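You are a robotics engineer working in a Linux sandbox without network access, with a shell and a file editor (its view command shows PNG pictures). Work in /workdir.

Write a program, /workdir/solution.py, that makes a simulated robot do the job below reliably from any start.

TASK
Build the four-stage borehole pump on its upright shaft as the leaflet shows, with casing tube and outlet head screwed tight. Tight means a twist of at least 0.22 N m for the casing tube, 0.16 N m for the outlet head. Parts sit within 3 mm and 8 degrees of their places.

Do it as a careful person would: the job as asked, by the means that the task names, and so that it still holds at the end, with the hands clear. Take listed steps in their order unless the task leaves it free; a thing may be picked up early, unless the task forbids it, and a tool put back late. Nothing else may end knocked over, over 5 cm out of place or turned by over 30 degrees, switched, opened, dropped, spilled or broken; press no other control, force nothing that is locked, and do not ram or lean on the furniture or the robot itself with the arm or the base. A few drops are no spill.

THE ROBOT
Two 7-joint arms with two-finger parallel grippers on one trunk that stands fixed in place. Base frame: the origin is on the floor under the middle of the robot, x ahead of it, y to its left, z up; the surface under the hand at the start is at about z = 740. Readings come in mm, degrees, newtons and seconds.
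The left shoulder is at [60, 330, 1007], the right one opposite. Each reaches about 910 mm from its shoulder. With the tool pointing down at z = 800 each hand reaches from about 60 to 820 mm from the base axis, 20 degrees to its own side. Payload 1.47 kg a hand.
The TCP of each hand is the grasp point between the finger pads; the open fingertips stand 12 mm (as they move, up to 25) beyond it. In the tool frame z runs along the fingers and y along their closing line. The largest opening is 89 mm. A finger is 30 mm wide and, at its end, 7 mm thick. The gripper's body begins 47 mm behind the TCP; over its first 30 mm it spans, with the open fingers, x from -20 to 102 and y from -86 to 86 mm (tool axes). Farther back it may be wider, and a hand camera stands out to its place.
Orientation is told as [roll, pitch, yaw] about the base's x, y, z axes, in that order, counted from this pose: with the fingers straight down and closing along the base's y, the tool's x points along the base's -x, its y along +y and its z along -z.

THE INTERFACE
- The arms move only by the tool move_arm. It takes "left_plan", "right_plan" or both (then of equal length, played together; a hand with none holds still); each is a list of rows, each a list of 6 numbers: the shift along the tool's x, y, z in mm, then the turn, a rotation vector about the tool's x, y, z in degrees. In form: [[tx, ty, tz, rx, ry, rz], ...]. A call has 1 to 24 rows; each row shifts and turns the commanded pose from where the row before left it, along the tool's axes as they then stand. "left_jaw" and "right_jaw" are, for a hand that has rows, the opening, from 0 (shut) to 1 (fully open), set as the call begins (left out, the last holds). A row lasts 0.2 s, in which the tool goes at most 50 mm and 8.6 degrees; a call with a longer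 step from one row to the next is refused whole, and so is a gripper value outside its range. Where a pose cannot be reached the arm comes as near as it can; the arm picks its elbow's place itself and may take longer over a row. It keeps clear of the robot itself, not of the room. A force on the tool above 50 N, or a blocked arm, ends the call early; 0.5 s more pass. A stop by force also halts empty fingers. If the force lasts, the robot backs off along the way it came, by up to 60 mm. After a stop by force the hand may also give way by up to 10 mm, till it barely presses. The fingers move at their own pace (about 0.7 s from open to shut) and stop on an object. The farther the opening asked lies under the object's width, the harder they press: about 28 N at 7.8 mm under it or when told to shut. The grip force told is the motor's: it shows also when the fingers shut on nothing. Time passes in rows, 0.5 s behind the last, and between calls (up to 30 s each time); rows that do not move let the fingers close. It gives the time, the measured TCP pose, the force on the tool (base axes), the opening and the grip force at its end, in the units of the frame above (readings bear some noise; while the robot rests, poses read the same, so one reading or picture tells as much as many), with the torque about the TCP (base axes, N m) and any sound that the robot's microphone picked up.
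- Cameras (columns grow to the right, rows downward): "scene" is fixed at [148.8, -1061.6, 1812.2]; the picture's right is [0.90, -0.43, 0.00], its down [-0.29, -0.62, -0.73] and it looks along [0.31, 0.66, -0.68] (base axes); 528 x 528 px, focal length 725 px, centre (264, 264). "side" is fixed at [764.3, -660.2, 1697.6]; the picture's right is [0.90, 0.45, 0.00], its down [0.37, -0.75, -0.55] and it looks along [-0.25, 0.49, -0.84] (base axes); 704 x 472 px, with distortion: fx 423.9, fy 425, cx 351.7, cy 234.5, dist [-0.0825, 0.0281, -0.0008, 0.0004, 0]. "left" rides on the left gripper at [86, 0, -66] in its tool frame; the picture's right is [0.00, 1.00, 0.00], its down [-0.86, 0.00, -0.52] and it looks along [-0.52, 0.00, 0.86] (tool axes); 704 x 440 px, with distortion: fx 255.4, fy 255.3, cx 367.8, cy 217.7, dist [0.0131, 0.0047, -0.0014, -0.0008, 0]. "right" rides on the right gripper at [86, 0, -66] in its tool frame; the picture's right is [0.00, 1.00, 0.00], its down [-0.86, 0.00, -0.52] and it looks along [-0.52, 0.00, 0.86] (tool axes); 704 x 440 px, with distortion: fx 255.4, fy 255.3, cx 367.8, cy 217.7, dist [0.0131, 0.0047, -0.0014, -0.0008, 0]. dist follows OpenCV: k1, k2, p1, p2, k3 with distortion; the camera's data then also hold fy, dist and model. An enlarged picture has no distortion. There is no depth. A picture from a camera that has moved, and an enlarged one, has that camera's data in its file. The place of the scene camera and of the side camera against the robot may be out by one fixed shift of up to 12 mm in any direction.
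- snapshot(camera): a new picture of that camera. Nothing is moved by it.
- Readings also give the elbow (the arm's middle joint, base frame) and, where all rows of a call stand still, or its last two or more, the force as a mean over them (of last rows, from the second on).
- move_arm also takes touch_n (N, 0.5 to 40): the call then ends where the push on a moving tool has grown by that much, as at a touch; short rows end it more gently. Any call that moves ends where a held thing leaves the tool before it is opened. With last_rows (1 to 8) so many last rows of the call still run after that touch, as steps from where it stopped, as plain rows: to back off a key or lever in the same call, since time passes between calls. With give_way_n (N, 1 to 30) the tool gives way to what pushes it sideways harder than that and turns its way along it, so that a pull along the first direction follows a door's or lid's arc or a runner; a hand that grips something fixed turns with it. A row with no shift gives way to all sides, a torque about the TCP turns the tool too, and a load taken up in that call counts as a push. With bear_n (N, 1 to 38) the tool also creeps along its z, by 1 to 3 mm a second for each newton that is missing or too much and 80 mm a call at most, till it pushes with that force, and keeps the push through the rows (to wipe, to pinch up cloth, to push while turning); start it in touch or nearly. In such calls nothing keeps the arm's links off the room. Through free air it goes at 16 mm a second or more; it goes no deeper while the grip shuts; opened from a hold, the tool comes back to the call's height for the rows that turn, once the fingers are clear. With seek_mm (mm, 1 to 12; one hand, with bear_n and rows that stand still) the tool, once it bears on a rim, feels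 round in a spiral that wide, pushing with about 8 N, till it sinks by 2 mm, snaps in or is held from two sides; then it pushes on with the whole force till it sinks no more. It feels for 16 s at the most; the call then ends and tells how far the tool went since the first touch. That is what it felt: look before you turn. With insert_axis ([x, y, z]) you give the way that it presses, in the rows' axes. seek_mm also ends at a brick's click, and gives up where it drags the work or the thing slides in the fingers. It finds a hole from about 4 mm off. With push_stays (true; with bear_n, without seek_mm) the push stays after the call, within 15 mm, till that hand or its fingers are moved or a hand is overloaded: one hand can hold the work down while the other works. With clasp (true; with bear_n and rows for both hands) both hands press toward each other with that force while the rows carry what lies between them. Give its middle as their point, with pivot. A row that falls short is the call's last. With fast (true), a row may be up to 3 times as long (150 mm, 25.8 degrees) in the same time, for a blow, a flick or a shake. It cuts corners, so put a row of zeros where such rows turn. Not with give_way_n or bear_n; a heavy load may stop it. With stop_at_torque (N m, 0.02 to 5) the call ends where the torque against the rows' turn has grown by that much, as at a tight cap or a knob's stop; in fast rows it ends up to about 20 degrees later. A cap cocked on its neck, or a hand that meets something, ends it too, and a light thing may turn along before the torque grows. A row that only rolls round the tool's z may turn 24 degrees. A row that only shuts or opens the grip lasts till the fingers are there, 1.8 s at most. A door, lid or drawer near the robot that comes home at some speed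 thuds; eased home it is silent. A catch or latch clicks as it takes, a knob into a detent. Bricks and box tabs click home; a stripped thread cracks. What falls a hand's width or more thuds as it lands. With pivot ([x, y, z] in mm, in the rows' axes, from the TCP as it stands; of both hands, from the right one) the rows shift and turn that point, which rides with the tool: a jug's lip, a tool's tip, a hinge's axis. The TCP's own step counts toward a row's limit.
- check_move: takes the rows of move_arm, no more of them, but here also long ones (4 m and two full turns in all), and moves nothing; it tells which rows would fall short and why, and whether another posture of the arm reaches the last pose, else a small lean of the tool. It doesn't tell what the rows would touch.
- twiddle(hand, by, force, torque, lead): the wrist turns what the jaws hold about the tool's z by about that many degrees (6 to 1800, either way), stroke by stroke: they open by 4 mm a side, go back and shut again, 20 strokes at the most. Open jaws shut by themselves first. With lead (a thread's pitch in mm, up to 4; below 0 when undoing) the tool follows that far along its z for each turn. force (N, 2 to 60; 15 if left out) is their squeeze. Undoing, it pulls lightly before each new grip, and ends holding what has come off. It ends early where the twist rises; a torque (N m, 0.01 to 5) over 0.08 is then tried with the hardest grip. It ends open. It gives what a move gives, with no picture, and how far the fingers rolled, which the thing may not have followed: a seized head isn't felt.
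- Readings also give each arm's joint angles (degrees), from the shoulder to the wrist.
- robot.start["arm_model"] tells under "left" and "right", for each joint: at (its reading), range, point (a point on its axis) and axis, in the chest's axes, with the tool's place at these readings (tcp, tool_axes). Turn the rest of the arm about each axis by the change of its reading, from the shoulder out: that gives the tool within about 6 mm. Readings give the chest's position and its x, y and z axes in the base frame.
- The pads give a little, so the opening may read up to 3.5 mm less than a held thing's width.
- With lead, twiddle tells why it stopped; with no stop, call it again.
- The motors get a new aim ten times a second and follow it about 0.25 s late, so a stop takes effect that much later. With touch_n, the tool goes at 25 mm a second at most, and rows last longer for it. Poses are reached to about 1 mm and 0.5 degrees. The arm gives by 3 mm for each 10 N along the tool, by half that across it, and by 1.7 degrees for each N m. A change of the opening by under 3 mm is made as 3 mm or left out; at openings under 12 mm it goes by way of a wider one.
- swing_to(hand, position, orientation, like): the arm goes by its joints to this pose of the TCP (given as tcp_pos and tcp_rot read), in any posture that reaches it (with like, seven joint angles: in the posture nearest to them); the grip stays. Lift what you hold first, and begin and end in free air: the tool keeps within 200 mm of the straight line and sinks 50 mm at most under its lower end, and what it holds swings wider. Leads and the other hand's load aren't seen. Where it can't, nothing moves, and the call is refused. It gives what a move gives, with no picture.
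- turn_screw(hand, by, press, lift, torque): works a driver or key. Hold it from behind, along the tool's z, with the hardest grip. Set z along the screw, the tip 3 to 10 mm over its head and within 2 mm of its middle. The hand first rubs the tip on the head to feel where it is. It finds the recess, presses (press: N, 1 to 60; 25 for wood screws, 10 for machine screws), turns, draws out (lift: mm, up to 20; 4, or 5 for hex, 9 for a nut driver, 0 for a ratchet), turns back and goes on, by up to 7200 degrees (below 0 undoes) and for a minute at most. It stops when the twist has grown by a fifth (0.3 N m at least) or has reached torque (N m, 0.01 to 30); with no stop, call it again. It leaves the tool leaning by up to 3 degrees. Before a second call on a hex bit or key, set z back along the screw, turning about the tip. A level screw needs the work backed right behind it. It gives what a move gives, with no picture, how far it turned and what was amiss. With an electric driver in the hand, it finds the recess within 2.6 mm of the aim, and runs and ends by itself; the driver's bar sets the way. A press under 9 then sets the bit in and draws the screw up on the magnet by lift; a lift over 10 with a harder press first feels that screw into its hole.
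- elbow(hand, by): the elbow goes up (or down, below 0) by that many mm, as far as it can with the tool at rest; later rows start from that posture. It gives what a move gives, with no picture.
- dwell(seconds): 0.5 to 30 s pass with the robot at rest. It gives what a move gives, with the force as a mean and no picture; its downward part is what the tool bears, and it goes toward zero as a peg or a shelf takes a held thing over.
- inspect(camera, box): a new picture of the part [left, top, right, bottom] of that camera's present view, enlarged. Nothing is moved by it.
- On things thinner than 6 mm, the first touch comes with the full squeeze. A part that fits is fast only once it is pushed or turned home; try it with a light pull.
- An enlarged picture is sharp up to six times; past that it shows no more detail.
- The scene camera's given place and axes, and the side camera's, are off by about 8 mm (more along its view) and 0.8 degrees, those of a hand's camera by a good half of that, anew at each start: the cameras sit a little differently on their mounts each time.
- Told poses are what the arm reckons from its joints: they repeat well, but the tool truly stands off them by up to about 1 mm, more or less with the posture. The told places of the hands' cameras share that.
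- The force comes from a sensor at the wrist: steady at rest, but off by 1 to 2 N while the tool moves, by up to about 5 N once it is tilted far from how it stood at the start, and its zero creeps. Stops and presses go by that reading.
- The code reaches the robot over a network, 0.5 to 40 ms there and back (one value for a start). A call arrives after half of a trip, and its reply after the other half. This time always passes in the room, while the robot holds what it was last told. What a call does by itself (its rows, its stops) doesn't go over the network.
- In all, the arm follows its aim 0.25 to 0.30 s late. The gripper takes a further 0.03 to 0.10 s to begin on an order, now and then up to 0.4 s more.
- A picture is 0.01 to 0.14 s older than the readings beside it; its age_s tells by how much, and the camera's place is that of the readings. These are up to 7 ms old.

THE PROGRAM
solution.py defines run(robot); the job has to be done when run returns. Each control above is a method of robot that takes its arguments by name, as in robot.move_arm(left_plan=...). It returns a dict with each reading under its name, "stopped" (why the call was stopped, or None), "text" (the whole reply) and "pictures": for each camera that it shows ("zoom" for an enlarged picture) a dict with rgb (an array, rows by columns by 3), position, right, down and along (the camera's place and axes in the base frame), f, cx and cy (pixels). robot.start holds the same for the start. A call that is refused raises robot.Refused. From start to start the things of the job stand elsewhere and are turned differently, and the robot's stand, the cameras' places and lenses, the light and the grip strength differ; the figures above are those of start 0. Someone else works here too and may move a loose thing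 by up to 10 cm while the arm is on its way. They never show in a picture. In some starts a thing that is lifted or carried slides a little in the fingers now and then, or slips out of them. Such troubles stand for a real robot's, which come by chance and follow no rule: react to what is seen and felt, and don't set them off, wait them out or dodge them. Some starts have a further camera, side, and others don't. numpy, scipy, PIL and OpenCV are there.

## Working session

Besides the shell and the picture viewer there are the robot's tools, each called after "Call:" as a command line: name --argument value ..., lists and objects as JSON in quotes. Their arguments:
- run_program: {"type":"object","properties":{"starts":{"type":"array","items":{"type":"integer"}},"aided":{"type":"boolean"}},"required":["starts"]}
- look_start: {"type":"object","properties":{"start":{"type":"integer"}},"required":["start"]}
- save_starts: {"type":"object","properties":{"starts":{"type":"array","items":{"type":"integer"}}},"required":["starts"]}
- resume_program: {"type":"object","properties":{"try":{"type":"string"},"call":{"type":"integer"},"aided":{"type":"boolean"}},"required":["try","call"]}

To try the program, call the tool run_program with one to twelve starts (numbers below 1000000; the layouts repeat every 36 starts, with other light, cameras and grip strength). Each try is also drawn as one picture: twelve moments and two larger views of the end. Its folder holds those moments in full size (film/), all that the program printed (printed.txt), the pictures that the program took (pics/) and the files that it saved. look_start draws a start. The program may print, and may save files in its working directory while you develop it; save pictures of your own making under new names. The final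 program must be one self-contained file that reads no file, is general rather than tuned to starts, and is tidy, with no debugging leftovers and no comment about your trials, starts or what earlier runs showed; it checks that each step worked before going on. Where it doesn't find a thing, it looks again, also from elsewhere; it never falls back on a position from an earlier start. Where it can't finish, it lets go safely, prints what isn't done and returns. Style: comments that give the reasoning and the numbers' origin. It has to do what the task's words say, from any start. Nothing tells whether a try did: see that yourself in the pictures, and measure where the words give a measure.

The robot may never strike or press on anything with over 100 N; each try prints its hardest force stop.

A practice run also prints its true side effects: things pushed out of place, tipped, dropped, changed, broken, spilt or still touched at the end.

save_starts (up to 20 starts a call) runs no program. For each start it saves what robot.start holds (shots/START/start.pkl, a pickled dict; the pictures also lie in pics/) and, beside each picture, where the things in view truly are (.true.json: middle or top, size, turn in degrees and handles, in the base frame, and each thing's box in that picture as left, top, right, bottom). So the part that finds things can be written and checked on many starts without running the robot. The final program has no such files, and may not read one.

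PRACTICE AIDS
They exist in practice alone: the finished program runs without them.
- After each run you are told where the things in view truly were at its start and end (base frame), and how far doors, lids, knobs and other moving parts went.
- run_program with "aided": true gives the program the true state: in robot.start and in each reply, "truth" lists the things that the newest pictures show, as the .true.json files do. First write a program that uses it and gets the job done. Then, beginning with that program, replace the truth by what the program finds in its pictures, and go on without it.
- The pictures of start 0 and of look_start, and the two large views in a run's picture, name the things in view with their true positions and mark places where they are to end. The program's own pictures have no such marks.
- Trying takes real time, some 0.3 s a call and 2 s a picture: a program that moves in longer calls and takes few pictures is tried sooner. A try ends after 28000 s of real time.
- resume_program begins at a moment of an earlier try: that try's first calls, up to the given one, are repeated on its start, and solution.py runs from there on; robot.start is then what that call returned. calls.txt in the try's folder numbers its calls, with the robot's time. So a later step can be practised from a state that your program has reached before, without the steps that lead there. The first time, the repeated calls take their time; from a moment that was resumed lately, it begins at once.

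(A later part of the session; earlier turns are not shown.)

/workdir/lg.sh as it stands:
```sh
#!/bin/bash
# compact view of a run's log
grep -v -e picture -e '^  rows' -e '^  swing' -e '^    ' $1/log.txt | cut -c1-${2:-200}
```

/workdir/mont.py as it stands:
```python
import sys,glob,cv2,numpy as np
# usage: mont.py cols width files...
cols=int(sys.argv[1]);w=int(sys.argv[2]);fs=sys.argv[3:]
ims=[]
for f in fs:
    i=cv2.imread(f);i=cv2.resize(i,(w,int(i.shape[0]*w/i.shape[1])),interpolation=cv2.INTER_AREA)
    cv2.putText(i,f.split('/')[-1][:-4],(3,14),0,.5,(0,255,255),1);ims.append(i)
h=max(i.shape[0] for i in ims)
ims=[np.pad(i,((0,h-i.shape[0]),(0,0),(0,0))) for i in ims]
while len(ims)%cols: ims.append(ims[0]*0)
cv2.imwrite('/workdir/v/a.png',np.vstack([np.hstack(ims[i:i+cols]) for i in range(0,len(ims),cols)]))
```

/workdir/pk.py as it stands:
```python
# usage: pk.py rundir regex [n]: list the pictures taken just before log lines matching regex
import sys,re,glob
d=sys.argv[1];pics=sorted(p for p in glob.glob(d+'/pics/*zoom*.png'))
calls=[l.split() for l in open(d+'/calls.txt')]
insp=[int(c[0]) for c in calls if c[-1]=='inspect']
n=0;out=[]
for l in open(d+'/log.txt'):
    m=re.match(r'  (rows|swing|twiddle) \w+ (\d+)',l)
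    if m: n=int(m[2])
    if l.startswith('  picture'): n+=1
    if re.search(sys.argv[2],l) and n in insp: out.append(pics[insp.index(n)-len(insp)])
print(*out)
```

Call:
run_program --starts '[2,3,4,9,13,7]'

```text
start 2: the program ran to its end; ended at 1059 s after 673 calls; force stops 0; side effects: none; picture: runs/031_start2/film.png
truly, at the start (base frame, mm): strainer ring middle [703.0, 2.0, 753.0], turned -7.0 degrees; thrust spacer middle [724.0, 221.0, 746.0], turned -120.0 degrees; stage cup middle [553.0, 355.0, 748.0], turned 84.0 degrees; stage impeller middle [344.0, 46.0, 750.0], turned -34.0 degrees; stage diffuser middle [397.0, -114.0, 746.0], turned 97.0 degrees; stage cup middle [360.0, 263.0, 748.0], turned 50.0 degrees; stage impeller middle [741.0, 119.0, 750.0], turned 130.0 degrees; stage diffuser middle [761.0, -216.0, 746.0], turned 152.0 degrees; stage cup middle [464.0, 147.0, 748.0], turned -35.0 degrees; stage impeller middle [697.0, -135.0, 750.0], turned -169.0 degrees; stage diffuser middle [499.0, -3.0, 746.0], turned -21.0 degrees; stage cup middle [611.0, 445.0, 748.0], turned -101.0 degrees; stage impeller middle [781.0, -27.0, 750.0], turned 53.0 degrees; stage diffuser middle [596.0, -25.0, 746.0], turned -138.0 degrees; bearing sleeve middle [638.0, 114.0, 745.0], turned -147.0 degrees; bearing spider middle [749.0, 404.0, 749.0], turned 97.0 degrees
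truly, at the end (base frame, mm): strainer ring middle [566.0, 90.0, 775.0], turned 13.0 degrees; thrust spacer middle [565.0, 90.0, 794.0], turned -140.0 degrees; stage cup middle [565.0, 90.0, 871.0], turned 54.0 degrees; stage impeller middle [565.0, 90.0, 877.0], turned -30.0 degrees; stage diffuser middle [565.0, 90.0, 882.0], turned 127.0 degrees; stage cup middle [565.0, 90.0, 805.0], turned 29.0 degrees; stage impeller middle [565.0, 90.0, 855.0], turned 149.0 degrees; stage diffuser middle [566.0, 90.0, 816.0], turned -178.0 degrees; stage cup middle [565.0, 90.0, 827.0], turned -36.0 degrees; stage impeller middle [565.0, 90.0, 833.0], turned -151.0 degrees; stage diffuser middle [565.0, 90.0, 860.0], turned -12.0 degrees; stage cup middle [565.0, 90.0, 849.0], turned -141.0 degrees; stage impeller middle [565.0, 90.0, 811.0], turned 90.0 degrees; stage diffuser middle [565.0, 89.0, 838.0], turned -139.0 degrees; bearing sleeve middle [564.0, 90.0, 893.0], turned -99.0 degrees; bearing spider middle [565.0, 90.0, 894.0], turned 77.0 degrees
fit the bearing sleeve: the fingers have not closed on it
fit the outlet head: it is not in its place
fit the outlet head: the pump's axis does not show
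fit the outlet head: the pump's axis does not show
fit the outlet head: the pump's axis does not show
fit the outlet head: the pump's axis does not show
Not done: fit the outlet head

start 3: the program ran to its end; ended at 963 s after 526 calls; force stops 0; side effects: none; picture: runs/031_start3/film.png
truly, at the start (base frame, mm): strainer ring middle [351.0, 223.0, 753.0], turned -139.0 degrees; thrust spacer middle [496.0, 77.0, 746.0], turned -161.0 degrees; stage cup middle [765.0, 254.0, 748.0], turned 66.0 degrees; stage impeller middle [480.0, -34.0, 750.0], turned 76.0 degrees; stage diffuser middle [529.0, -113.0, 746.0], turned 26.0 degrees; stage cup middle [534.0, 435.0, 748.0], turned 6.0 degrees; stage impeller middle [870.0, -147.0, 750.0], turned 151.0 degrees; stage diffuser middle [382.0, -206.0, 746.0], turned -86.0 degrees; stage cup middle [429.0, 107.0, 748.0], turned 34.0 degrees; stage impeller middle [320.0, 17.0, 750.0], turned 147.0 degrees; stage diffuser middle [596.0, -3.0, 746.0], turned -131.0 degrees; stage cup middle [641.0, 245.0, 748.0], turned -52.0 degrees; stage impeller middle [401.0, 1.0, 750.0], turned 52.0 degrees; stage diffuser middle [817.0, -257.0, 746.0], turned 136.0 degrees; bearing sleeve middle [737.0, 155.0, 745.0], turned -37.0 degrees; bearing spider middle [667.0, 104.0, 749.0], turned -68.0 degrees
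truly, at the end (base frame, mm): strainer ring middle [566.0, 90.0, 775.0], turned -159.0 degrees; thrust spacer middle [565.0, 90.0, 794.0], turned 179.0 degrees; stage cup middle [565.0, 90.0, 805.0], turned 66.0 degrees; stage impeller middle [565.0, 90.0, 811.0], turned 90.0 degrees; stage diffuser middle [565.0, 90.0, 838.0], turned 36.0 degrees; stage cup middle [565.0, 90.0, 871.0], turned 7.0 degrees; stage impeller middle [565.0, 90.0, 833.0], turned -151.0 degrees; stage diffuser middle [565.0, 91.0, 860.0], turned -44.0 degrees; stage cup middle [565.0, 90.0, 849.0], turned 24.0 degrees; stage impeller middle [565.0, 90.0, 877.0], turned 150.0 degrees; stage diffuser middle [565.0, 90.0, 881.0], turned -132.0 degrees; stage cup middle [565.0, 90.0, 827.0], turned -82.0 degrees; stage impeller middle [565.0, 90.0, 855.0], turned 30.0 degrees; stage diffuser middle [565.0, 90.0, 816.0], turned -178.0 degrees; bearing sleeve middle [565.0, 90.0, 893.0], turned -39.0 degrees; bearing spider middle [565.0, 90.0, 894.0], turned -29.0 degrees
fit the strainer ring: the arm does not reach
fit the stage diffuser: it is not where it was
fit the casing tube: it is not where it was
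The pump is built; casing tube and outlet head are tight.

start 4: the program ran to its end; ended at 674 s after 456 calls; force stops 0; side effects: none; picture: runs/031_start4/film.png
truly, at the start (base frame, mm): strainer ring middle [513.0, 155.0, 753.0], turned 32.0 degrees; thrust spacer middle [636.0, -97.0, 746.0], turned 56.0 degrees; stage cup middle [409.0, 73.0, 748.0], turned -12.0 degrees; stage impeller middle [487.0, -106.0, 750.0], turned -179.0 degrees; stage diffuser middle [481.0, -294.0, 746.0], turned -69.0 degrees; stage cup middle [538.0, 370.0, 748.0], turned 49.0 degrees; stage impeller middle [541.0, -199.0, 750.0], turned -51.0 degrees; stage diffuser middle [771.0, -333.0, 746.0], turned -8.0 degrees; stage cup middle [495.0, 259.0, 748.0], turned -126.0 degrees; stage impeller middle [448.0, -401.0, 750.0], turned -130.0 degrees; stage diffuser middle [742.0, -81.0, 746.0], turned 141.0 degrees; stage cup middle [706.0, 364.0, 748.0], turned 0.0 degrees; stage impeller middle [387.0, -205.0, 750.0], turned 172.0 degrees; stage diffuser middle [764.0, 65.0, 746.0], turned -19.0 degrees; bearing sleeve middle [614.0, 134.0, 745.0], turned 121.0 degrees; bearing spider middle [734.0, 163.0, 749.0], turned 28.0 degrees
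truly, at the end (base frame, mm): strainer ring middle [566.0, -9.0, 775.0], turned 13.0 degrees; thrust spacer middle [566.0, -10.0, 794.0], turned 56.0 degrees; stage cup middle [566.0, -10.0, 849.0], turned -22.0 degrees; stage impeller middle [565.0, -10.0, 855.0], turned -150.0 degrees; stage diffuser middle [565.0, -10.0, 860.0], turned -49.0 degrees; stage cup middle [565.0, -10.0, 871.0], turned 28.0 degrees; stage impeller middle [565.0, -10.0, 811.0], turned -30.0 degrees; stage diffuser middle [565.0, -10.0, 882.0], turned 22.0 degrees; stage cup middle [566.0, -10.0, 805.0], turned -156.0 degrees; stage impeller middle [565.0, -10.0, 877.0], turned -91.0 degrees; stage diffuser middle [565.0, -10.0, 816.0], turned 123.0 degrees; stage cup middle [566.0, -10.0, 827.0], turned -41.0 degrees; stage impeller middle [565.0, -10.0, 833.0], turned -150.0 degrees; stage diffuser middle [565.0, -10.0, 838.0], turned -39.0 degrees; bearing sleeve middle [565.0, -11.0, 893.0], turned 120.0 degrees; bearing spider middle [565.0, -11.0, 894.0], turned 17.0 degrees
fit the valve seat: it slipped out of the fingers
fit the valve seat: it is not where it was
fit the valve seat: it is not where it was
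fit the valve seat: it is not where it was
fit the valve seat: it is not where it was
Not done: fit the valve seat, fit the poppet, fit the casing tube, fit the outlet head

start 9: the program ran to its end; ended at 1052 s after 673 calls; force stops 0; side effects: none; picture: runs/031_start9/film.png
truly, at the start (base frame, mm): strainer ring middle [589.0, 345.0, 753.0], turned -94.0 degrees; thrust spacer middle [790.0, 166.0, 746.0], turned 65.0 degrees; stage cup middle [403.0, -28.0, 748.0], turned 146.0 degrees; stage impeller middle [628.0, 23.0, 750.0], turned -78.0 degrees; stage diffuser middle [370.0, -334.0, 746.0], turned 130.0 degrees; stage cup middle [742.0, -130.0, 748.0], turned -97.0 degrees; stage impeller middle [795.0, -359.0, 750.0], turned -18.0 degrees; stage diffuser middle [507.0, -424.0, 746.0], turned 176.0 degrees; stage cup middle [679.0, 376.0, 748.0], turned 59.0 degrees; stage impeller middle [539.0, -151.0, 750.0], turned 87.0 degrees; stage diffuser middle [573.0, -228.0, 746.0], turned 1.0 degrees; stage cup middle [603.0, 205.0, 748.0], turned -66.0 degrees; stage impeller middle [652.0, -376.0, 750.0], turned -47.0 degrees; stage diffuser middle [747.0, -5.0, 746.0], turned -36.0 degrees; bearing sleeve middle [680.0, -140.0, 745.0], turned 111.0 degrees; bearing spider middle [656.0, 99.0, 749.0], turned -23.0 degrees
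truly, at the end (base frame, mm): strainer ring middle [565.0, -61.0, 775.0], turned -134.0 degrees; thrust spacer middle [565.0, -61.0, 794.0], turned 34.0 degrees; stage cup middle [565.0, -60.0, 849.0], turned 166.0 degrees; stage impeller middle [565.0, -60.0, 855.0], turned -90.0 degrees; stage diffuser middle [565.0, -60.0, 860.0], turned 160.0 degrees; stage cup middle [565.0, -60.0, 871.0], turned -49.0 degrees; stage impeller middle [565.0, -60.0, 811.0], turned 30.0 degrees; stage diffuser middle [565.0, -60.0, 882.0], turned -103.0 degrees; stage cup middle [565.0, -61.0, 827.0], turned 11.0 degrees; stage impeller middle [565.0, -60.0, 833.0], turned 91.0 degrees; stage diffuser middle [565.0, -61.0, 838.0], turned 11.0 degrees; stage cup middle [565.0, -60.0, 805.0], turned -96.0 degrees; stage impeller middle [565.0, -60.0, 877.0], turned -30.0 degrees; stage diffuser middle [565.0, -60.0, 816.0], turned -47.0 degrees; bearing sleeve middle [565.0, -60.0, 893.0], turned 111.0 degrees; bearing spider middle [565.0, -60.0, 894.0], turned -22.0 degrees
fit the stage cup: it is not where it was
fit the casing tube: it is not where it was
fit the outlet head: it slipped out of the fingers
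fit the outlet head: it is not in its place
fit the outlet head: the pump's axis does not show
fit the outlet head: the pump's axis does not show
fit the outlet head: the pump's axis does not show
Not done: fit the outlet head

start 13: the program ran to its end; ended at 987 s after 528 calls; force stops 0; side effects: none; picture: runs/031_start13/film.png
truly, at the start (base frame, mm): strainer ring middle [748.0, -56.0, 753.0], turned -5.0 degrees; thrust spacer middle [680.0, -47.0, 746.0], turned -158.0 degrees; stage cup middle [420.0, 31.0, 748.0], turned -55.0 degrees; stage impeller middle [703.0, 209.0, 750.0], turned 68.0 degrees; stage diffuser middle [665.0, -197.0, 746.0], turned -85.0 degrees; stage cup middle [572.0, -124.0, 748.0], turned -155.0 degrees; stage impeller middle [762.0, -133.0, 750.0], turned -4.0 degrees; stage diffuser middle [422.0, -152.0, 746.0], turned 51.0 degrees; stage cup middle [508.0, 331.0, 748.0], turned -82.0 degrees; stage impeller middle [592.0, -242.0, 750.0], turned -7.0 degrees; stage diffuser middle [775.0, -206.0, 746.0], turned -63.0 degrees; stage cup middle [602.0, 292.0, 748.0], turned 84.0 degrees; stage impeller middle [680.0, -297.0, 750.0], turned 107.0 degrees; stage diffuser middle [811.0, -308.0, 746.0], turned 129.0 degrees; bearing sleeve middle [639.0, -27.0, 745.0], turned 40.0 degrees; bearing spider middle [498.0, 248.0, 749.0], turned 159.0 degrees
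truly, at the end (base frame, mm): strainer ring middle [566.0, -10.0, 775.0], turned -25.0 degrees; thrust spacer middle [565.0, -11.0, 794.0], turned -168.0 degrees; stage cup middle [565.0, -11.0, 871.0], turned -75.0 degrees; stage impeller middle [565.0, -10.0, 855.0], turned 32.0 degrees; stage diffuser middle [565.0, -10.0, 838.0], turned -64.0 degrees; stage cup middle [566.0, -10.0, 827.0], turned -144.0 degrees; stage impeller middle [565.0, -10.0, 833.0], turned -29.0 degrees; stage diffuser middle [565.0, -11.0, 860.0], turned 82.0 degrees; stage cup middle [565.0, -10.0, 805.0], turned -82.0 degrees; stage impeller middle [565.0, -10.0, 811.0], turned 29.0 degrees; stage diffuser middle [565.0, -10.0, 816.0], turned -53.0 degrees; stage cup middle [565.0, -10.0, 849.0], turned 85.0 degrees; stage impeller middle [565.0, -10.0, 877.0], turned 150.0 degrees; stage diffuser middle [565.0, -11.0, 882.0], turned 163.0 degrees; bearing sleeve middle [565.0, -10.0, 893.0], turned 99.0 degrees; bearing spider middle [565.0, -11.0, 894.0], turned 130.0 degrees
fit the stage diffuser: it is not where it was
fit the bearing sleeve: the fingers have not closed on it
fit the bearing spider: the pump's axis does not show
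The pump is built; casing tube and outlet head are tight.

start 7: the program ran to its end; ended at 844 s after 439 calls; force stops 0; side effects: none; picture: runs/031_start7/film.png
truly, at the start (base frame, mm): strainer ring middle [747.0, 45.0, 753.0], turned 17.0 degrees; thrust spacer middle [496.0, 146.0, 746.0], turned 154.0 degrees; stage cup middle [583.0, 192.0, 748.0], turned -61.0 degrees; stage impeller middle [766.0, -381.0, 750.0], turned -140.0 degrees; stage diffuser middle [340.0, -277.0, 746.0], turned 53.0 degrees; stage cup middle [356.0, 101.0, 748.0], turned -4.0 degrees; stage impeller middle [400.0, -20.0, 750.0], turned 97.0 degrees; stage diffuser middle [599.0, -444.0, 746.0], turned 25.0 degrees; stage cup middle [706.0, 288.0, 748.0], turned 23.0 degrees; stage impeller middle [497.0, -172.0, 750.0], turned 81.0 degrees; stage diffuser middle [648.0, 77.0, 746.0], turned 87.0 degrees; stage cup middle [480.0, 315.0, 748.0], turned -61.0 degrees; stage impeller middle [387.0, -148.0, 750.0], turned 63.0 degrees; stage diffuser middle [661.0, -57.0, 746.0], turned 26.0 degrees; bearing sleeve middle [459.0, -25.0, 745.0], turned 155.0 degrees; bearing spider middle [688.0, 164.0, 749.0], turned 115.0 degrees
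truly, at the end (base frame, mm): strainer ring middle [565.0, -10.0, 775.0], turned 37.0 degrees; thrust spacer middle [566.0, -10.0, 794.0], turned 144.0 degrees; stage cup middle [566.0, -10.0, 827.0], turned -81.0 degrees; stage impeller middle [565.0, -10.0, 811.0], turned -90.0 degrees; stage diffuser middle [566.0, -10.0, 816.0], turned 82.0 degrees; stage cup middle [565.0, -10.0, 871.0], turned -35.0 degrees; stage impeller middle [565.0, -10.0, 877.0], turned 150.0 degrees; stage diffuser middle [566.0, -10.0, 860.0], turned 34.0 degrees; stage cup middle [565.0, -10.0, 849.0], turned -17.0 degrees; stage impeller middle [565.0, -10.0, 833.0], turned 89.0 degrees; stage diffuser middle [565.0, -10.0, 838.0], turned 78.0 degrees; stage cup middle [565.0, -10.0, 805.0], turned -101.0 degrees; stage impeller middle [565.0, -10.0, 855.0], turned 89.0 degrees; stage diffuser middle [565.0, -11.0, 882.0], turned -15.0 degrees; bearing sleeve middle [565.0, -10.0, 893.0], turned 160.0 degrees; bearing spider middle [565.0, -11.0, 894.0], turned 105.0 degrees
solution.py:365: RuntimeWarning: invalid value encountered in arccos
  facing, half = np.arctan2(above, aside), np.arccos(TUBE.radius / np.hypot(above, aside))
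fit the casing tube: it is not where it was
The pump is built; casing tube and outlet head are tight.
```

```bash
cd /workdir; for s in 2 3 4 9 13 7; do echo "== $s"; ./lg.sh runs/031_start$s 190 | grep -v -e CHECKPOINT | grep -B3 -e SETBACK -e pressed -e NEW -e ignored.*[^b]ase -e refused -e tour | grep -v "^--" | grep -v calibrated | head -34; done
```

```text
== 2
  located [1.41, 1.63, 0.0] 0.97 True
  located [-0.54, -0.15, 0.0] 0.96 True
  shut 0.0
SETBACK fit the bearing sleeve the fingers have not closed on it
  down True -5.77 [0.51, -0.66, 172.83]
  held [-0.1, 0.25, 0.22] 0.72
PUT outlet head 178.6 -5.77
  pressed outlet head True -4.14
SETBACK fit the outlet head it is not in its place
MAP [566.0, 89.42, 740.0] (array([828.75, 120.77, 740.  ]), np.float64(-0.5)) ['outlet head']
MAP [566.0, 89.42, 740.0] (array([830., 120., 740.]), np.float64(0.0)) ['outlet head']
  axis right [-2.56, -0.7, 0.0] -29.63 0.28
SETBACK fit the outlet head the pump's axis does not show
MAP [566.0, 89.42, 740.0] (array([830., 120., 740.]), np.float64(0.0)) ['outlet head']
MAP [566.0, 89.42, 740.0] (array([830., 120., 740.]), np.float64(0.0)) ['outlet head']
  axis right [-3.44, -0.44, 0.0] -29.63 0.3
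SETBACK fit the outlet head the pump's axis does not show
MAP [566.0, 89.42, 740.0] (array([829.85, 118.76, 740.  ]), np.float64(-0.5)) ['outlet head']
MAP [566.0, 89.42, 740.0] (array([828.87, 120.77, 740.  ]), np.float64(-0.5)) ['outlet head']
  axis right [-2.59, -0.63, 0.0] -29.63 0.28
SETBACK fit the outlet head the pump's axis does not show
MAP [566.0, 89.42, 740.0] (array([830., 120., 740.]), np.float64(0.0)) ['outlet head']
MAP [566.0, 89.42, 740.0] (array([830., 120., 740.]), np.float64(0.0)) ['outlet head']
  axis right [-2.04, -0.33, 0.0] -29.63 0.27
SETBACK fit the outlet head the pump's axis does not show
== 3
TAKE strainer ring [353.0, 223.03, 740.0] right heading 0.0 lean 44.0 75 1.23
  located [-3.26, 0.0, 0.0] 0.97 True
  located [0.05, -0.3, 0.0] 0.92 True
SETBACK fit the strainer ring the arm does not reach
TAKE stage diffuser [816.19, -256.0, 740.0] right heading -45.0 lean 44.0 70 0.47
  located [0.0, 0.52, 0.0] 0.94 True
  located [5.68, 4.2, 0.0] 0.01 False
SETBACK fit the stage diffuser it is not where it was
  stood [0.15, 1.1, 2.91]
TAKE casing tube [560.15, -298.9, 740.0] right heading -45.0 lean 44.0 75.5 1.57
  located [0.37, 4.81, 0.0] 0.16 False
SETBACK fit the casing tube it is not where it was
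== 4
  carry -40.0 1.48
  EVENT 470.9 [675.8, 161.9, 952.1] stopped in row 5 (left hand): the held thing left the tool; the commanded pose is now the measured one ['heard: thud']
LOST left [675.8, 161.9, 952.1] 0.0
SETBACK fit the valve seat it slipped out of the fingers
TAKE valve seat [730.5, 223.8, 740.0] left heading -67.5 lean 44.0 70 0.87
  located [1.11, -0.15, 0.0] 0.59 True
  located [0.25, -0.79, 0.0] 0.42 False
SETBACK fit the valve seat it is not where it was
TAKE valve seat [730.5, 223.59, 740.0] left heading 52.5 lean 44.0 70 0.91
  located [1.93, 0.3, 0.0] 0.58 True
  located [0.64, 0.2, 0.0] 0.4 False
SETBACK fit the valve seat it is not where it was
TAKE valve seat [730.5, 223.83, 740.0] left heading 262.5 lean 44.0 70 1.78
  located [0.74, -0.44, 0.0] 0.59 True
  located [0.0, -0.35, 0.0] 0.41 False
SETBACK fit the valve seat it is not where it was
TAKE valve seat [730.5, 223.57, 740.0] left heading -67.5 lean 44.0 70 8.87
  located [1.26, 0.0, 0.0] 0.59 True
  located [0.3, -0.59, 0.0] 0.42 False
SETBACK fit the valve seat it is not where it was
== 9
TAKE stage cup [741.16, -130.14, 740.0] left heading -75.0 lean 44.0 70 1.16
  located [-0.44, 0.3, 0.0] 0.75 True
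  located [0.0, -4.94, 0.0] 0.04 False
SETBACK fit the stage cup it is not where it was
  stood [-0.1, 0.46, 5.16]
TAKE casing tube [479.9, -299.54, 740.0] left heading 255.0 lean 44.0 75.5 0.35
  located [-8.89, -4.0, 0.0] 0.04 False
SETBACK fit the casing tube it is not where it was
  shut 41.6
  EVENT 769.0 [693.7, -470.6, 910.8] stopped in row 4 (right hand): the held thing left the tool; the commanded pose is now the measured one []
LOST right [693.7, -470.6, 910.8] 0.0
SETBACK fit the outlet head it slipped out of the fingers
  down True -4.1 [0.48, -0.21, 174.5]
  held [0.25, 0.2, -1.33] 0.7
PUT outlet head 178.6 -4.1
  pressed outlet head True -4.25
SETBACK fit the outlet head it is not in its place
MAP [564.0, -60.9, 740.0] (array([830., -32., 740.]), np.float64(0.0)) ['outlet head']
MAP [564.0, -60.9, 740.0] (array([830., -32., 740.]), np.float64(0.0)) ['outlet head']
  axis left [1.33, 0.74, 0.0] 29.63 0.25
SETBACK fit the outlet head the pump's axis does not show
MAP [564.0, -60.9, 740.0] (array([830., -32., 740.]), np.float64(0.0)) ['outlet head']
MAP [564.0, -60.9, 740.0] (array([830., -32., 740.]), np.float64(0.0)) ['outlet head']
  axis left [1.59, 1.74, 0.0] 29.63 0.25
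SETBACK fit the outlet head the pump's axis does not show
MAP [564.0, -60.9, 740.0] (array([830., -32., 740.]), np.float64(0.0)) ['outlet head']
MAP [564.0, -60.9, 740.0] (array([830., -32., 740.]), np.float64(0.0)) ['outlet head']
  axis left [1.56, 0.89, 0.0] 29.63 0.26
SETBACK fit the outlet head the pump's axis does not show
== 13
TAKE stage diffuser [809.26, -309.19, 740.0] right heading -52.5 lean 44.0 70 0.53
  located [0.96, 0.07, 0.0] 0.93 True
  located [-5.63, -5.93, 0.0] 0.02 False
SETBACK fit the stage diffuser it is not where it was
  located [0.37, -0.37, 0.0] 0.98 True
  located [0.05, 0.54, 0.0] 0.96 True
  shut 0.0
SETBACK fit the bearing sleeve the fingers have not closed on it
  carry -30.0 1.67
  held [0.54, 0.2, -1.33] 0.86
  axis right [3.22, -2.48, 0.0] -22.22 0.31
SETBACK fit the bearing spider the pump's axis does not show
== 7
TAKE casing tube [590.74, -324.08, 740.0] right heading 32.65 lean -22.0 79.5 5.14
  located [0.96, 0.07, 0.0] 0.69 True
  located [-5.93, -5.93, 0.0] nan False
SETBACK fit the casing tube it is not where it was
```

```bash
cd /workdir; for s in 2 9 3; do echo "== $s"; ./lg.sh runs/031_start$s 150 | grep -A60 "TAKE casing tube" | grep -v -e CHECKPOINT -e MAP | head -42; done; python mont.py 3 600 $(python pk.py runs/031_start2 'held .-0.1, 0.25, 0.22|axis right .-2.56|placed' | tr ' ' '\n' | tail -3) $(python pk.py runs/031_start9 'held .0.25, 0.2, -1.33|axis left .1.33, 0.74|placed' | tr ' ' '\n' | tail -3)
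```

```text
== 2
TAKE casing tube [608.99, -305.01, 740.0] left heading -45.54 lean 30.0 79.5 4.12
  located [4.15, 4.22, 0.0] 0.53 True
  located [-3.26, -2.07, 0.0] 0.48 True
  shut 59.5
SET DOWN casing tube 2.77 [420.0, -160.0, 740.0] 90.0
  stood [0.76, -0.78, 1.96]
TAKE casing tube [420.76, -160.78, 740.0] left heading 255.0 lean 44.0 75.5 1.04
  located [-0.37, 1.33, 0.0] 0.97 True
  located [-0.15, 0.64, 0.0] 0.76 True
  shut 59.5
  carry 30.0 1.97
  held [0.69, -0.59, -0.78] 0.78
  rim [0.3, -0.2, 0.0] 0.79
  axis left [0.59, 2.26, 0.0] -29.63 0.72
  down True 0.7 [-1.55, -0.82, 52.3]
PUT casing tube 51.6 0.7
  placed [-1.67, -0.7, 0.0] 0.95 0.95
  twiddle right 419 708.8 720.0 tcp [564.7, 90.3, 915.0] err [-1.3, 0.88, -2.6] j [34, 41, 10, 67, -6, 72, 3] F [0.5, 0.5, -0.1] w 74.0  
  twiddle right 420 735.3 299.0 tcp [564.5, 90.2, 914.6] err [-0.2, -0.1, -0.4] j [45, 41, -8, 68, 6, 72, 110] F [0.1, 0.2, -0.1] w 74.8 the twist at 
  EVENT 735.3 [564.5, 90.2, 914.6] the twist at the wrist rose to the torque asked for []
SCREWED casing tube 1019.0 the twist at the wrist rose to the torque asked for
TAKE outlet head [538.5, -184.03, 740.0] left heading 7.5 lean 44.0 58 0.71
  located [1.26, 1.93, 0.0] 0.89 True
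  located [0.0, 0.4, 0.0] 0.79 True
  shut 41.6
  carry 10.0 1.28
  held [-0.35, 1.88, -1.89] 0.73
  axis left [-0.81, 2.26, 0.0] -29.63 0.67
  down True 2.62 [0.87, 0.04, 181.22]
  held [0.0, -0.59, 0.22] 0.7
  down True -5.77 [0.51, -0.66, 172.83]
  held [-0.1, 0.25, 0.22] 0.72
PUT outlet head 178.6 -5.77
  pressed outlet head True -4.14
SETBACK fit the outlet head it is not in its place
  axis right [-2.56, -0.7, 0.0] -29.63 0.28
SETBACK fit the outlet head the pump's axis does not show
  axis right [-3.44, -0.44, 0.0] -29.63 0.3
SETBACK fit the outlet head the pump's axis does not show
  axis right [-2.59, -0.63, 0.0] -29.63 0.28
SETBACK fit the outlet head the pump's axis does not show
  axis right [-2.04, -0.33, 0.0] -29.63 0.27
== 9
TAKE casing tube [728.57, -251.25, 740.0] right heading 0.87 lean 45.0 79.5 7.17
  located [0.37, 0.67, 0.0] 0.67 True
  located [-0.69, -0.79, 0.0] 0.56 True
  shut 59.5
SET DOWN casing tube 6.08 [480.0, -300.0, 740.0] 205.0
  stood [-0.1, 0.46, 5.16]
TAKE casing tube [479.9, -299.54, 740.0] left heading 255.0 lean 44.0 75.5 0.35
  located [-8.89, -4.0, 0.0] 0.04 False
SETBACK fit the casing tube it is not where it was
TAKE casing tube [444.77, -300.96, 740.0] right heading 82.5 lean 44.0 75.5 2.27
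  located [-0.67, -0.37, 0.0] 0.97 True
  located [-0.15, 0.79, 0.0] 0.76 True
  shut 59.5
  carry -10.0 1.82
  held [-0.3, 0.35, -1.11] 0.77
  rim [0.49, -0.99, 0.0] 0.76
  axis right [1.56, 0.04, 0.0] 29.63 0.79
  down True 6.42 [-0.97, 0.49, 58.02]
  held [-0.1, 0.3, -6.56] 0.9
  rim [-4.44, -5.38, 0.0] 0.38
PUT casing tube 51.6 -0.14
  placed [-0.93, 0.3, 0.0] 0.97 0.97
  twiddle right 440 707.1 720.0 tcp [565.1, -59.6, 914.9] err [1.1, 1.3, -2.7] j [47, 24, -22, 96, 10, 62, 166] F [0.0, -0.4, -0.3] w 74.1  
  twiddle right 441 751.1 352.0 tcp [564.6, -60.5, 913.4] err [-0.5, -0.9, -1.5] j [21, 22, 9, 97, -3, 61, -5] F [0.3, -0.3, -0.6] w 74.1 the twist at
  EVENT 751.1 [564.6, -60.5, 913.4] the twist at the wrist rose to the torque asked for []
SCREWED casing tube 1072.0 the twist at the wrist rose to the torque asked for
TAKE outlet head [699.13, -465.61, 740.0] right heading 45.0 lean 44.0 58 1.0
  located [0.15, -0.67, 0.0] 0.84 True
  located [0.0, 0.84, 0.0] 0.77 True
  shut 41.6
  EVENT 769.0 [693.7, -470.6, 910.8] stopped in row 4 (right hand): the held thing left the tool; the commanded pose is now the measured one []
LOST right [693.7, -470.6, 910.8] 0.0
SETBACK fit the outlet head it slipped out of the fingers
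TAKE outlet head [704.82, -474.17, 740.0] right heading -75.0 lean 44.0 58 0.99
  located [0.22, 0.15, 0.0] 0.84 True
  located [0.1, -0.54, 0.0] 0.75 True
  shut 41.6
  carry 60.0 1.29
  held [-1.38, -0.3, -1.0] 0.69
  axis right [0.33, 0.15, 0.0] 29.63 0.67
  down True -4.1 [0.48, -0.21, 174.5]
  held [0.25, 0.2, -1.33] 0.7
== 3
TAKE casing tube [583.64, -292.68, 740.0] right heading 46.82 lean 45.0 79.5 4.16
  located [-0.44, 0.15, 0.0] 0.74 True
  located [0.35, 0.3, 0.0] 0.6 True
  shut 59.6
SET DOWN casing tube 0.86 [560.0, -300.0, 740.0] 90.0
  stood [0.15, 1.1, 2.91]
TAKE casing tube [560.15, -298.9, 740.0] right heading -45.0 lean 44.0 75.5 1.57
  located [0.37, 4.81, 0.0] 0.16 False
SETBACK fit the casing tube it is not where it was
TAKE casing tube [586.89, -273.04, 740.0] right heading 45.49 lean -12.0 79.5 5.82
  located [0.52, 0.22, 0.0] 0.78 True
  located [2.62, 3.26, 0.0] 0.79 True
  shut 59.2
SET DOWN casing tube 5.74 [700.0, -280.0, 740.0] 90.0
  stood [0.58, 0.62, 3.47]
TAKE casing tube [700.58, -279.38, 740.0] right heading -45.0 lean 44.0 75.5 0.84
  located [-0.22, -0.22, 0.0] 0.98 True
  located [-0.35, 0.1, 0.0] 0.75 True
  shut 59.6
  carry 40.0 1.36
  held [0.3, -0.99, -0.89] 0.77
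  rim [0.0, 0.74, 0.0] 0.78
  axis right [-1.67, 0.07, 0.0] 30.0 0.77
  down True 0.83 [0.22, -0.87, 52.43]
PUT casing tube 51.6 0.83
  placed [-0.37, -0.44, 0.0] 0.95 0.95
  twiddle right 496 812.4 720.0 tcp [564.5, 90.3, 915.2] err [-1.0, -0.63, -2.4] j [34, 42, 10, 66, -6, 73, 3] F [0.4, 0.3, 0.3] w 74.1  
  twiddle right 497 838.7 300.0 tcp [564.4, 91.0, 914.2] err [-0.1, 0.7, -1.0] j [45, 41, -8, 67, 6, 72, 108] F [0.2, 0.0, 0.3] w 74.8 the twist at th
  EVENT 838.7 [564.4, 91.0, 914.2] the twist at the wrist rose to the torque asked for []
SCREWED casing tube 1020.0 the twist at the wrist rose to the torque asked for
TAKE outlet head [656.5, -158.22, 740.0] left heading 7.5 lean 44.0 58 0.47
  located [0.89, -0.52, 0.0] 0.86 True
  located [-0.3, -0.54, 0.0] 0.71 True
  shut 42.0
  carry 10.0 1.28
  held [-0.4, 2.07, 1.22] 0.68
  axis left [0.0, -0.19, 0.0] 30.0 0.63
  down True -0.6 [-0.33, 0.1, 178.0]
PUT outlet head 178.6 -0.6
  placed [-0.33, 0.33, 0.0] 0.75 0.0
  twiddle left 520 922.1 720.0 tcp [565.1, 89.1, 967.9] err [-0.4, -1.83, -1.7] j [20, 18, 7, 94, -2, 69, 2] F [-0.2, -0.5, 0.1] w 63.6  
  twiddle left 521 958.0 343.0 tcp [565.5, 88.9, 967.5] err [0.4, -0.2, -0.4] j [18, 18, 8, 94, -2, 69, 3] F [-0.2, -0.3, 0.2] w 62.9 the twist at the
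```

View /workdir/v/a.png

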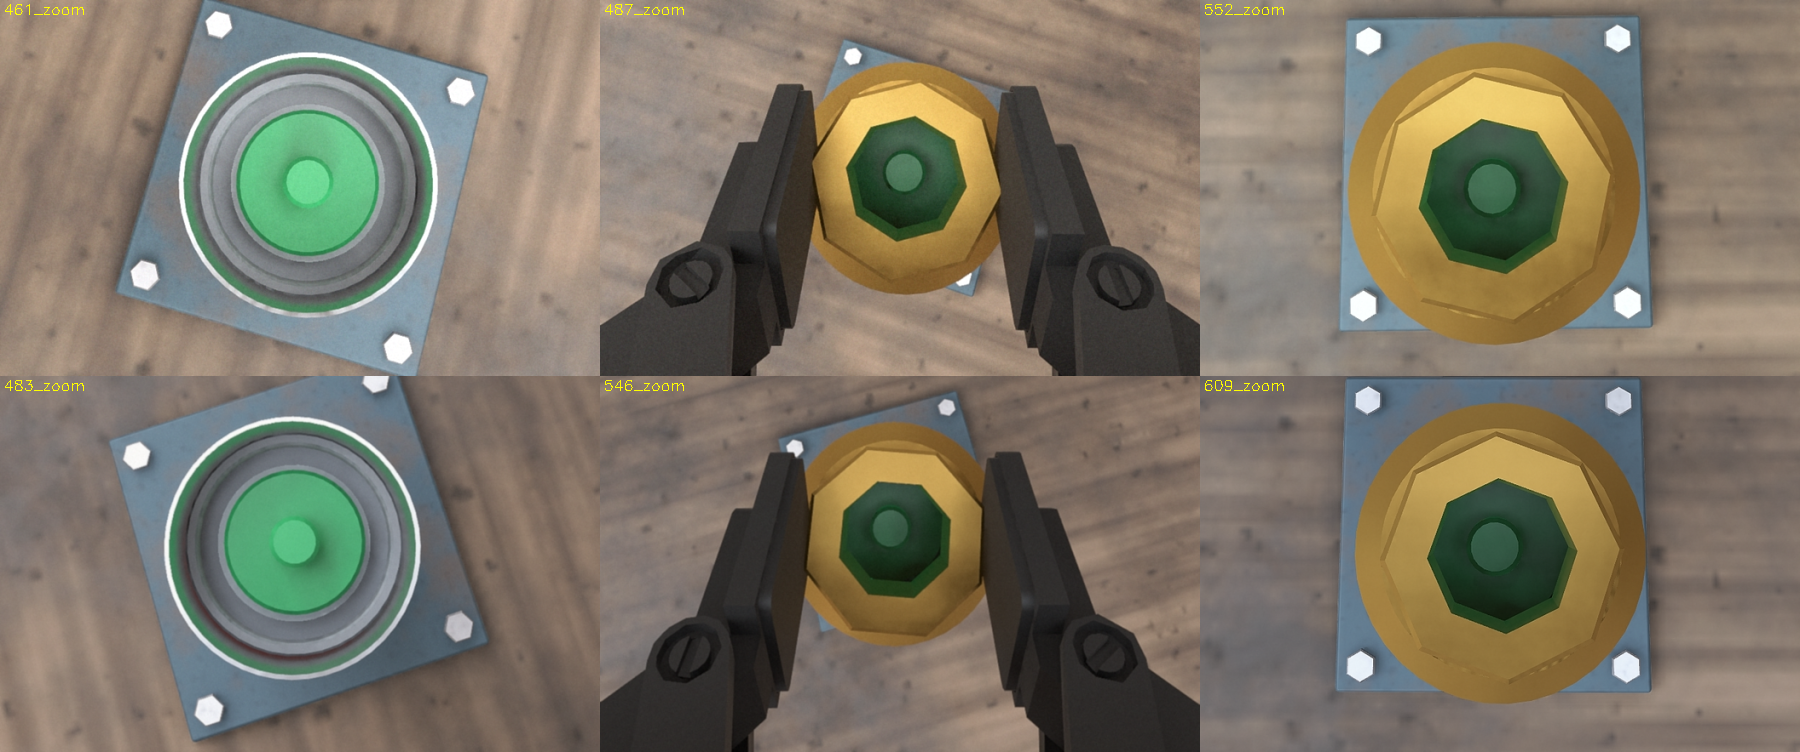

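```bash
cd /workdir; ls; ls runs | tail -5; wc -l src/*.py; cat mkdev.sh
```

```text
__pycache__
cal0.py
cal012.pkl
dev.py
ed.py
exp_tube.py
lg.sh
lib0.py
log.txt
m2.py
map0.pkl
map11.pkl
map13.pkl
map2.pkl
map3.pkl
map5.pkl
map6.pkl
map9.pkl
meas.py
mkdev.sh
mont.py
pics
pk.py
runs
shots
solution.py
src
src_v0
start0
tr.py
v
031_start2
031_start3
031_start4
031_start7
031_start9
   81 src/10_basics.py
   72 src/12_parts.py
  138 src/15_view.py
   84 src/17_fit.py
  145 src/18_find.py
   59 src/20_chain.py
   62 src/25_room.py
  258 src/30_hand.py
  146 src/40_bench.py
  190 src/50_parts.py
  265 src/55_stack.py
 1500 total
#!/bin/bash
# development solution: a frozen copy of the modules and the dev helpers
cd /workdir
{ cat src/[1-8]*.py; sed -n '3,$p' dev.py | sed '1i import glob'; [ -n "$1" ] && cat "$1"; } > solution.py
python -m py_compile solution.py
```

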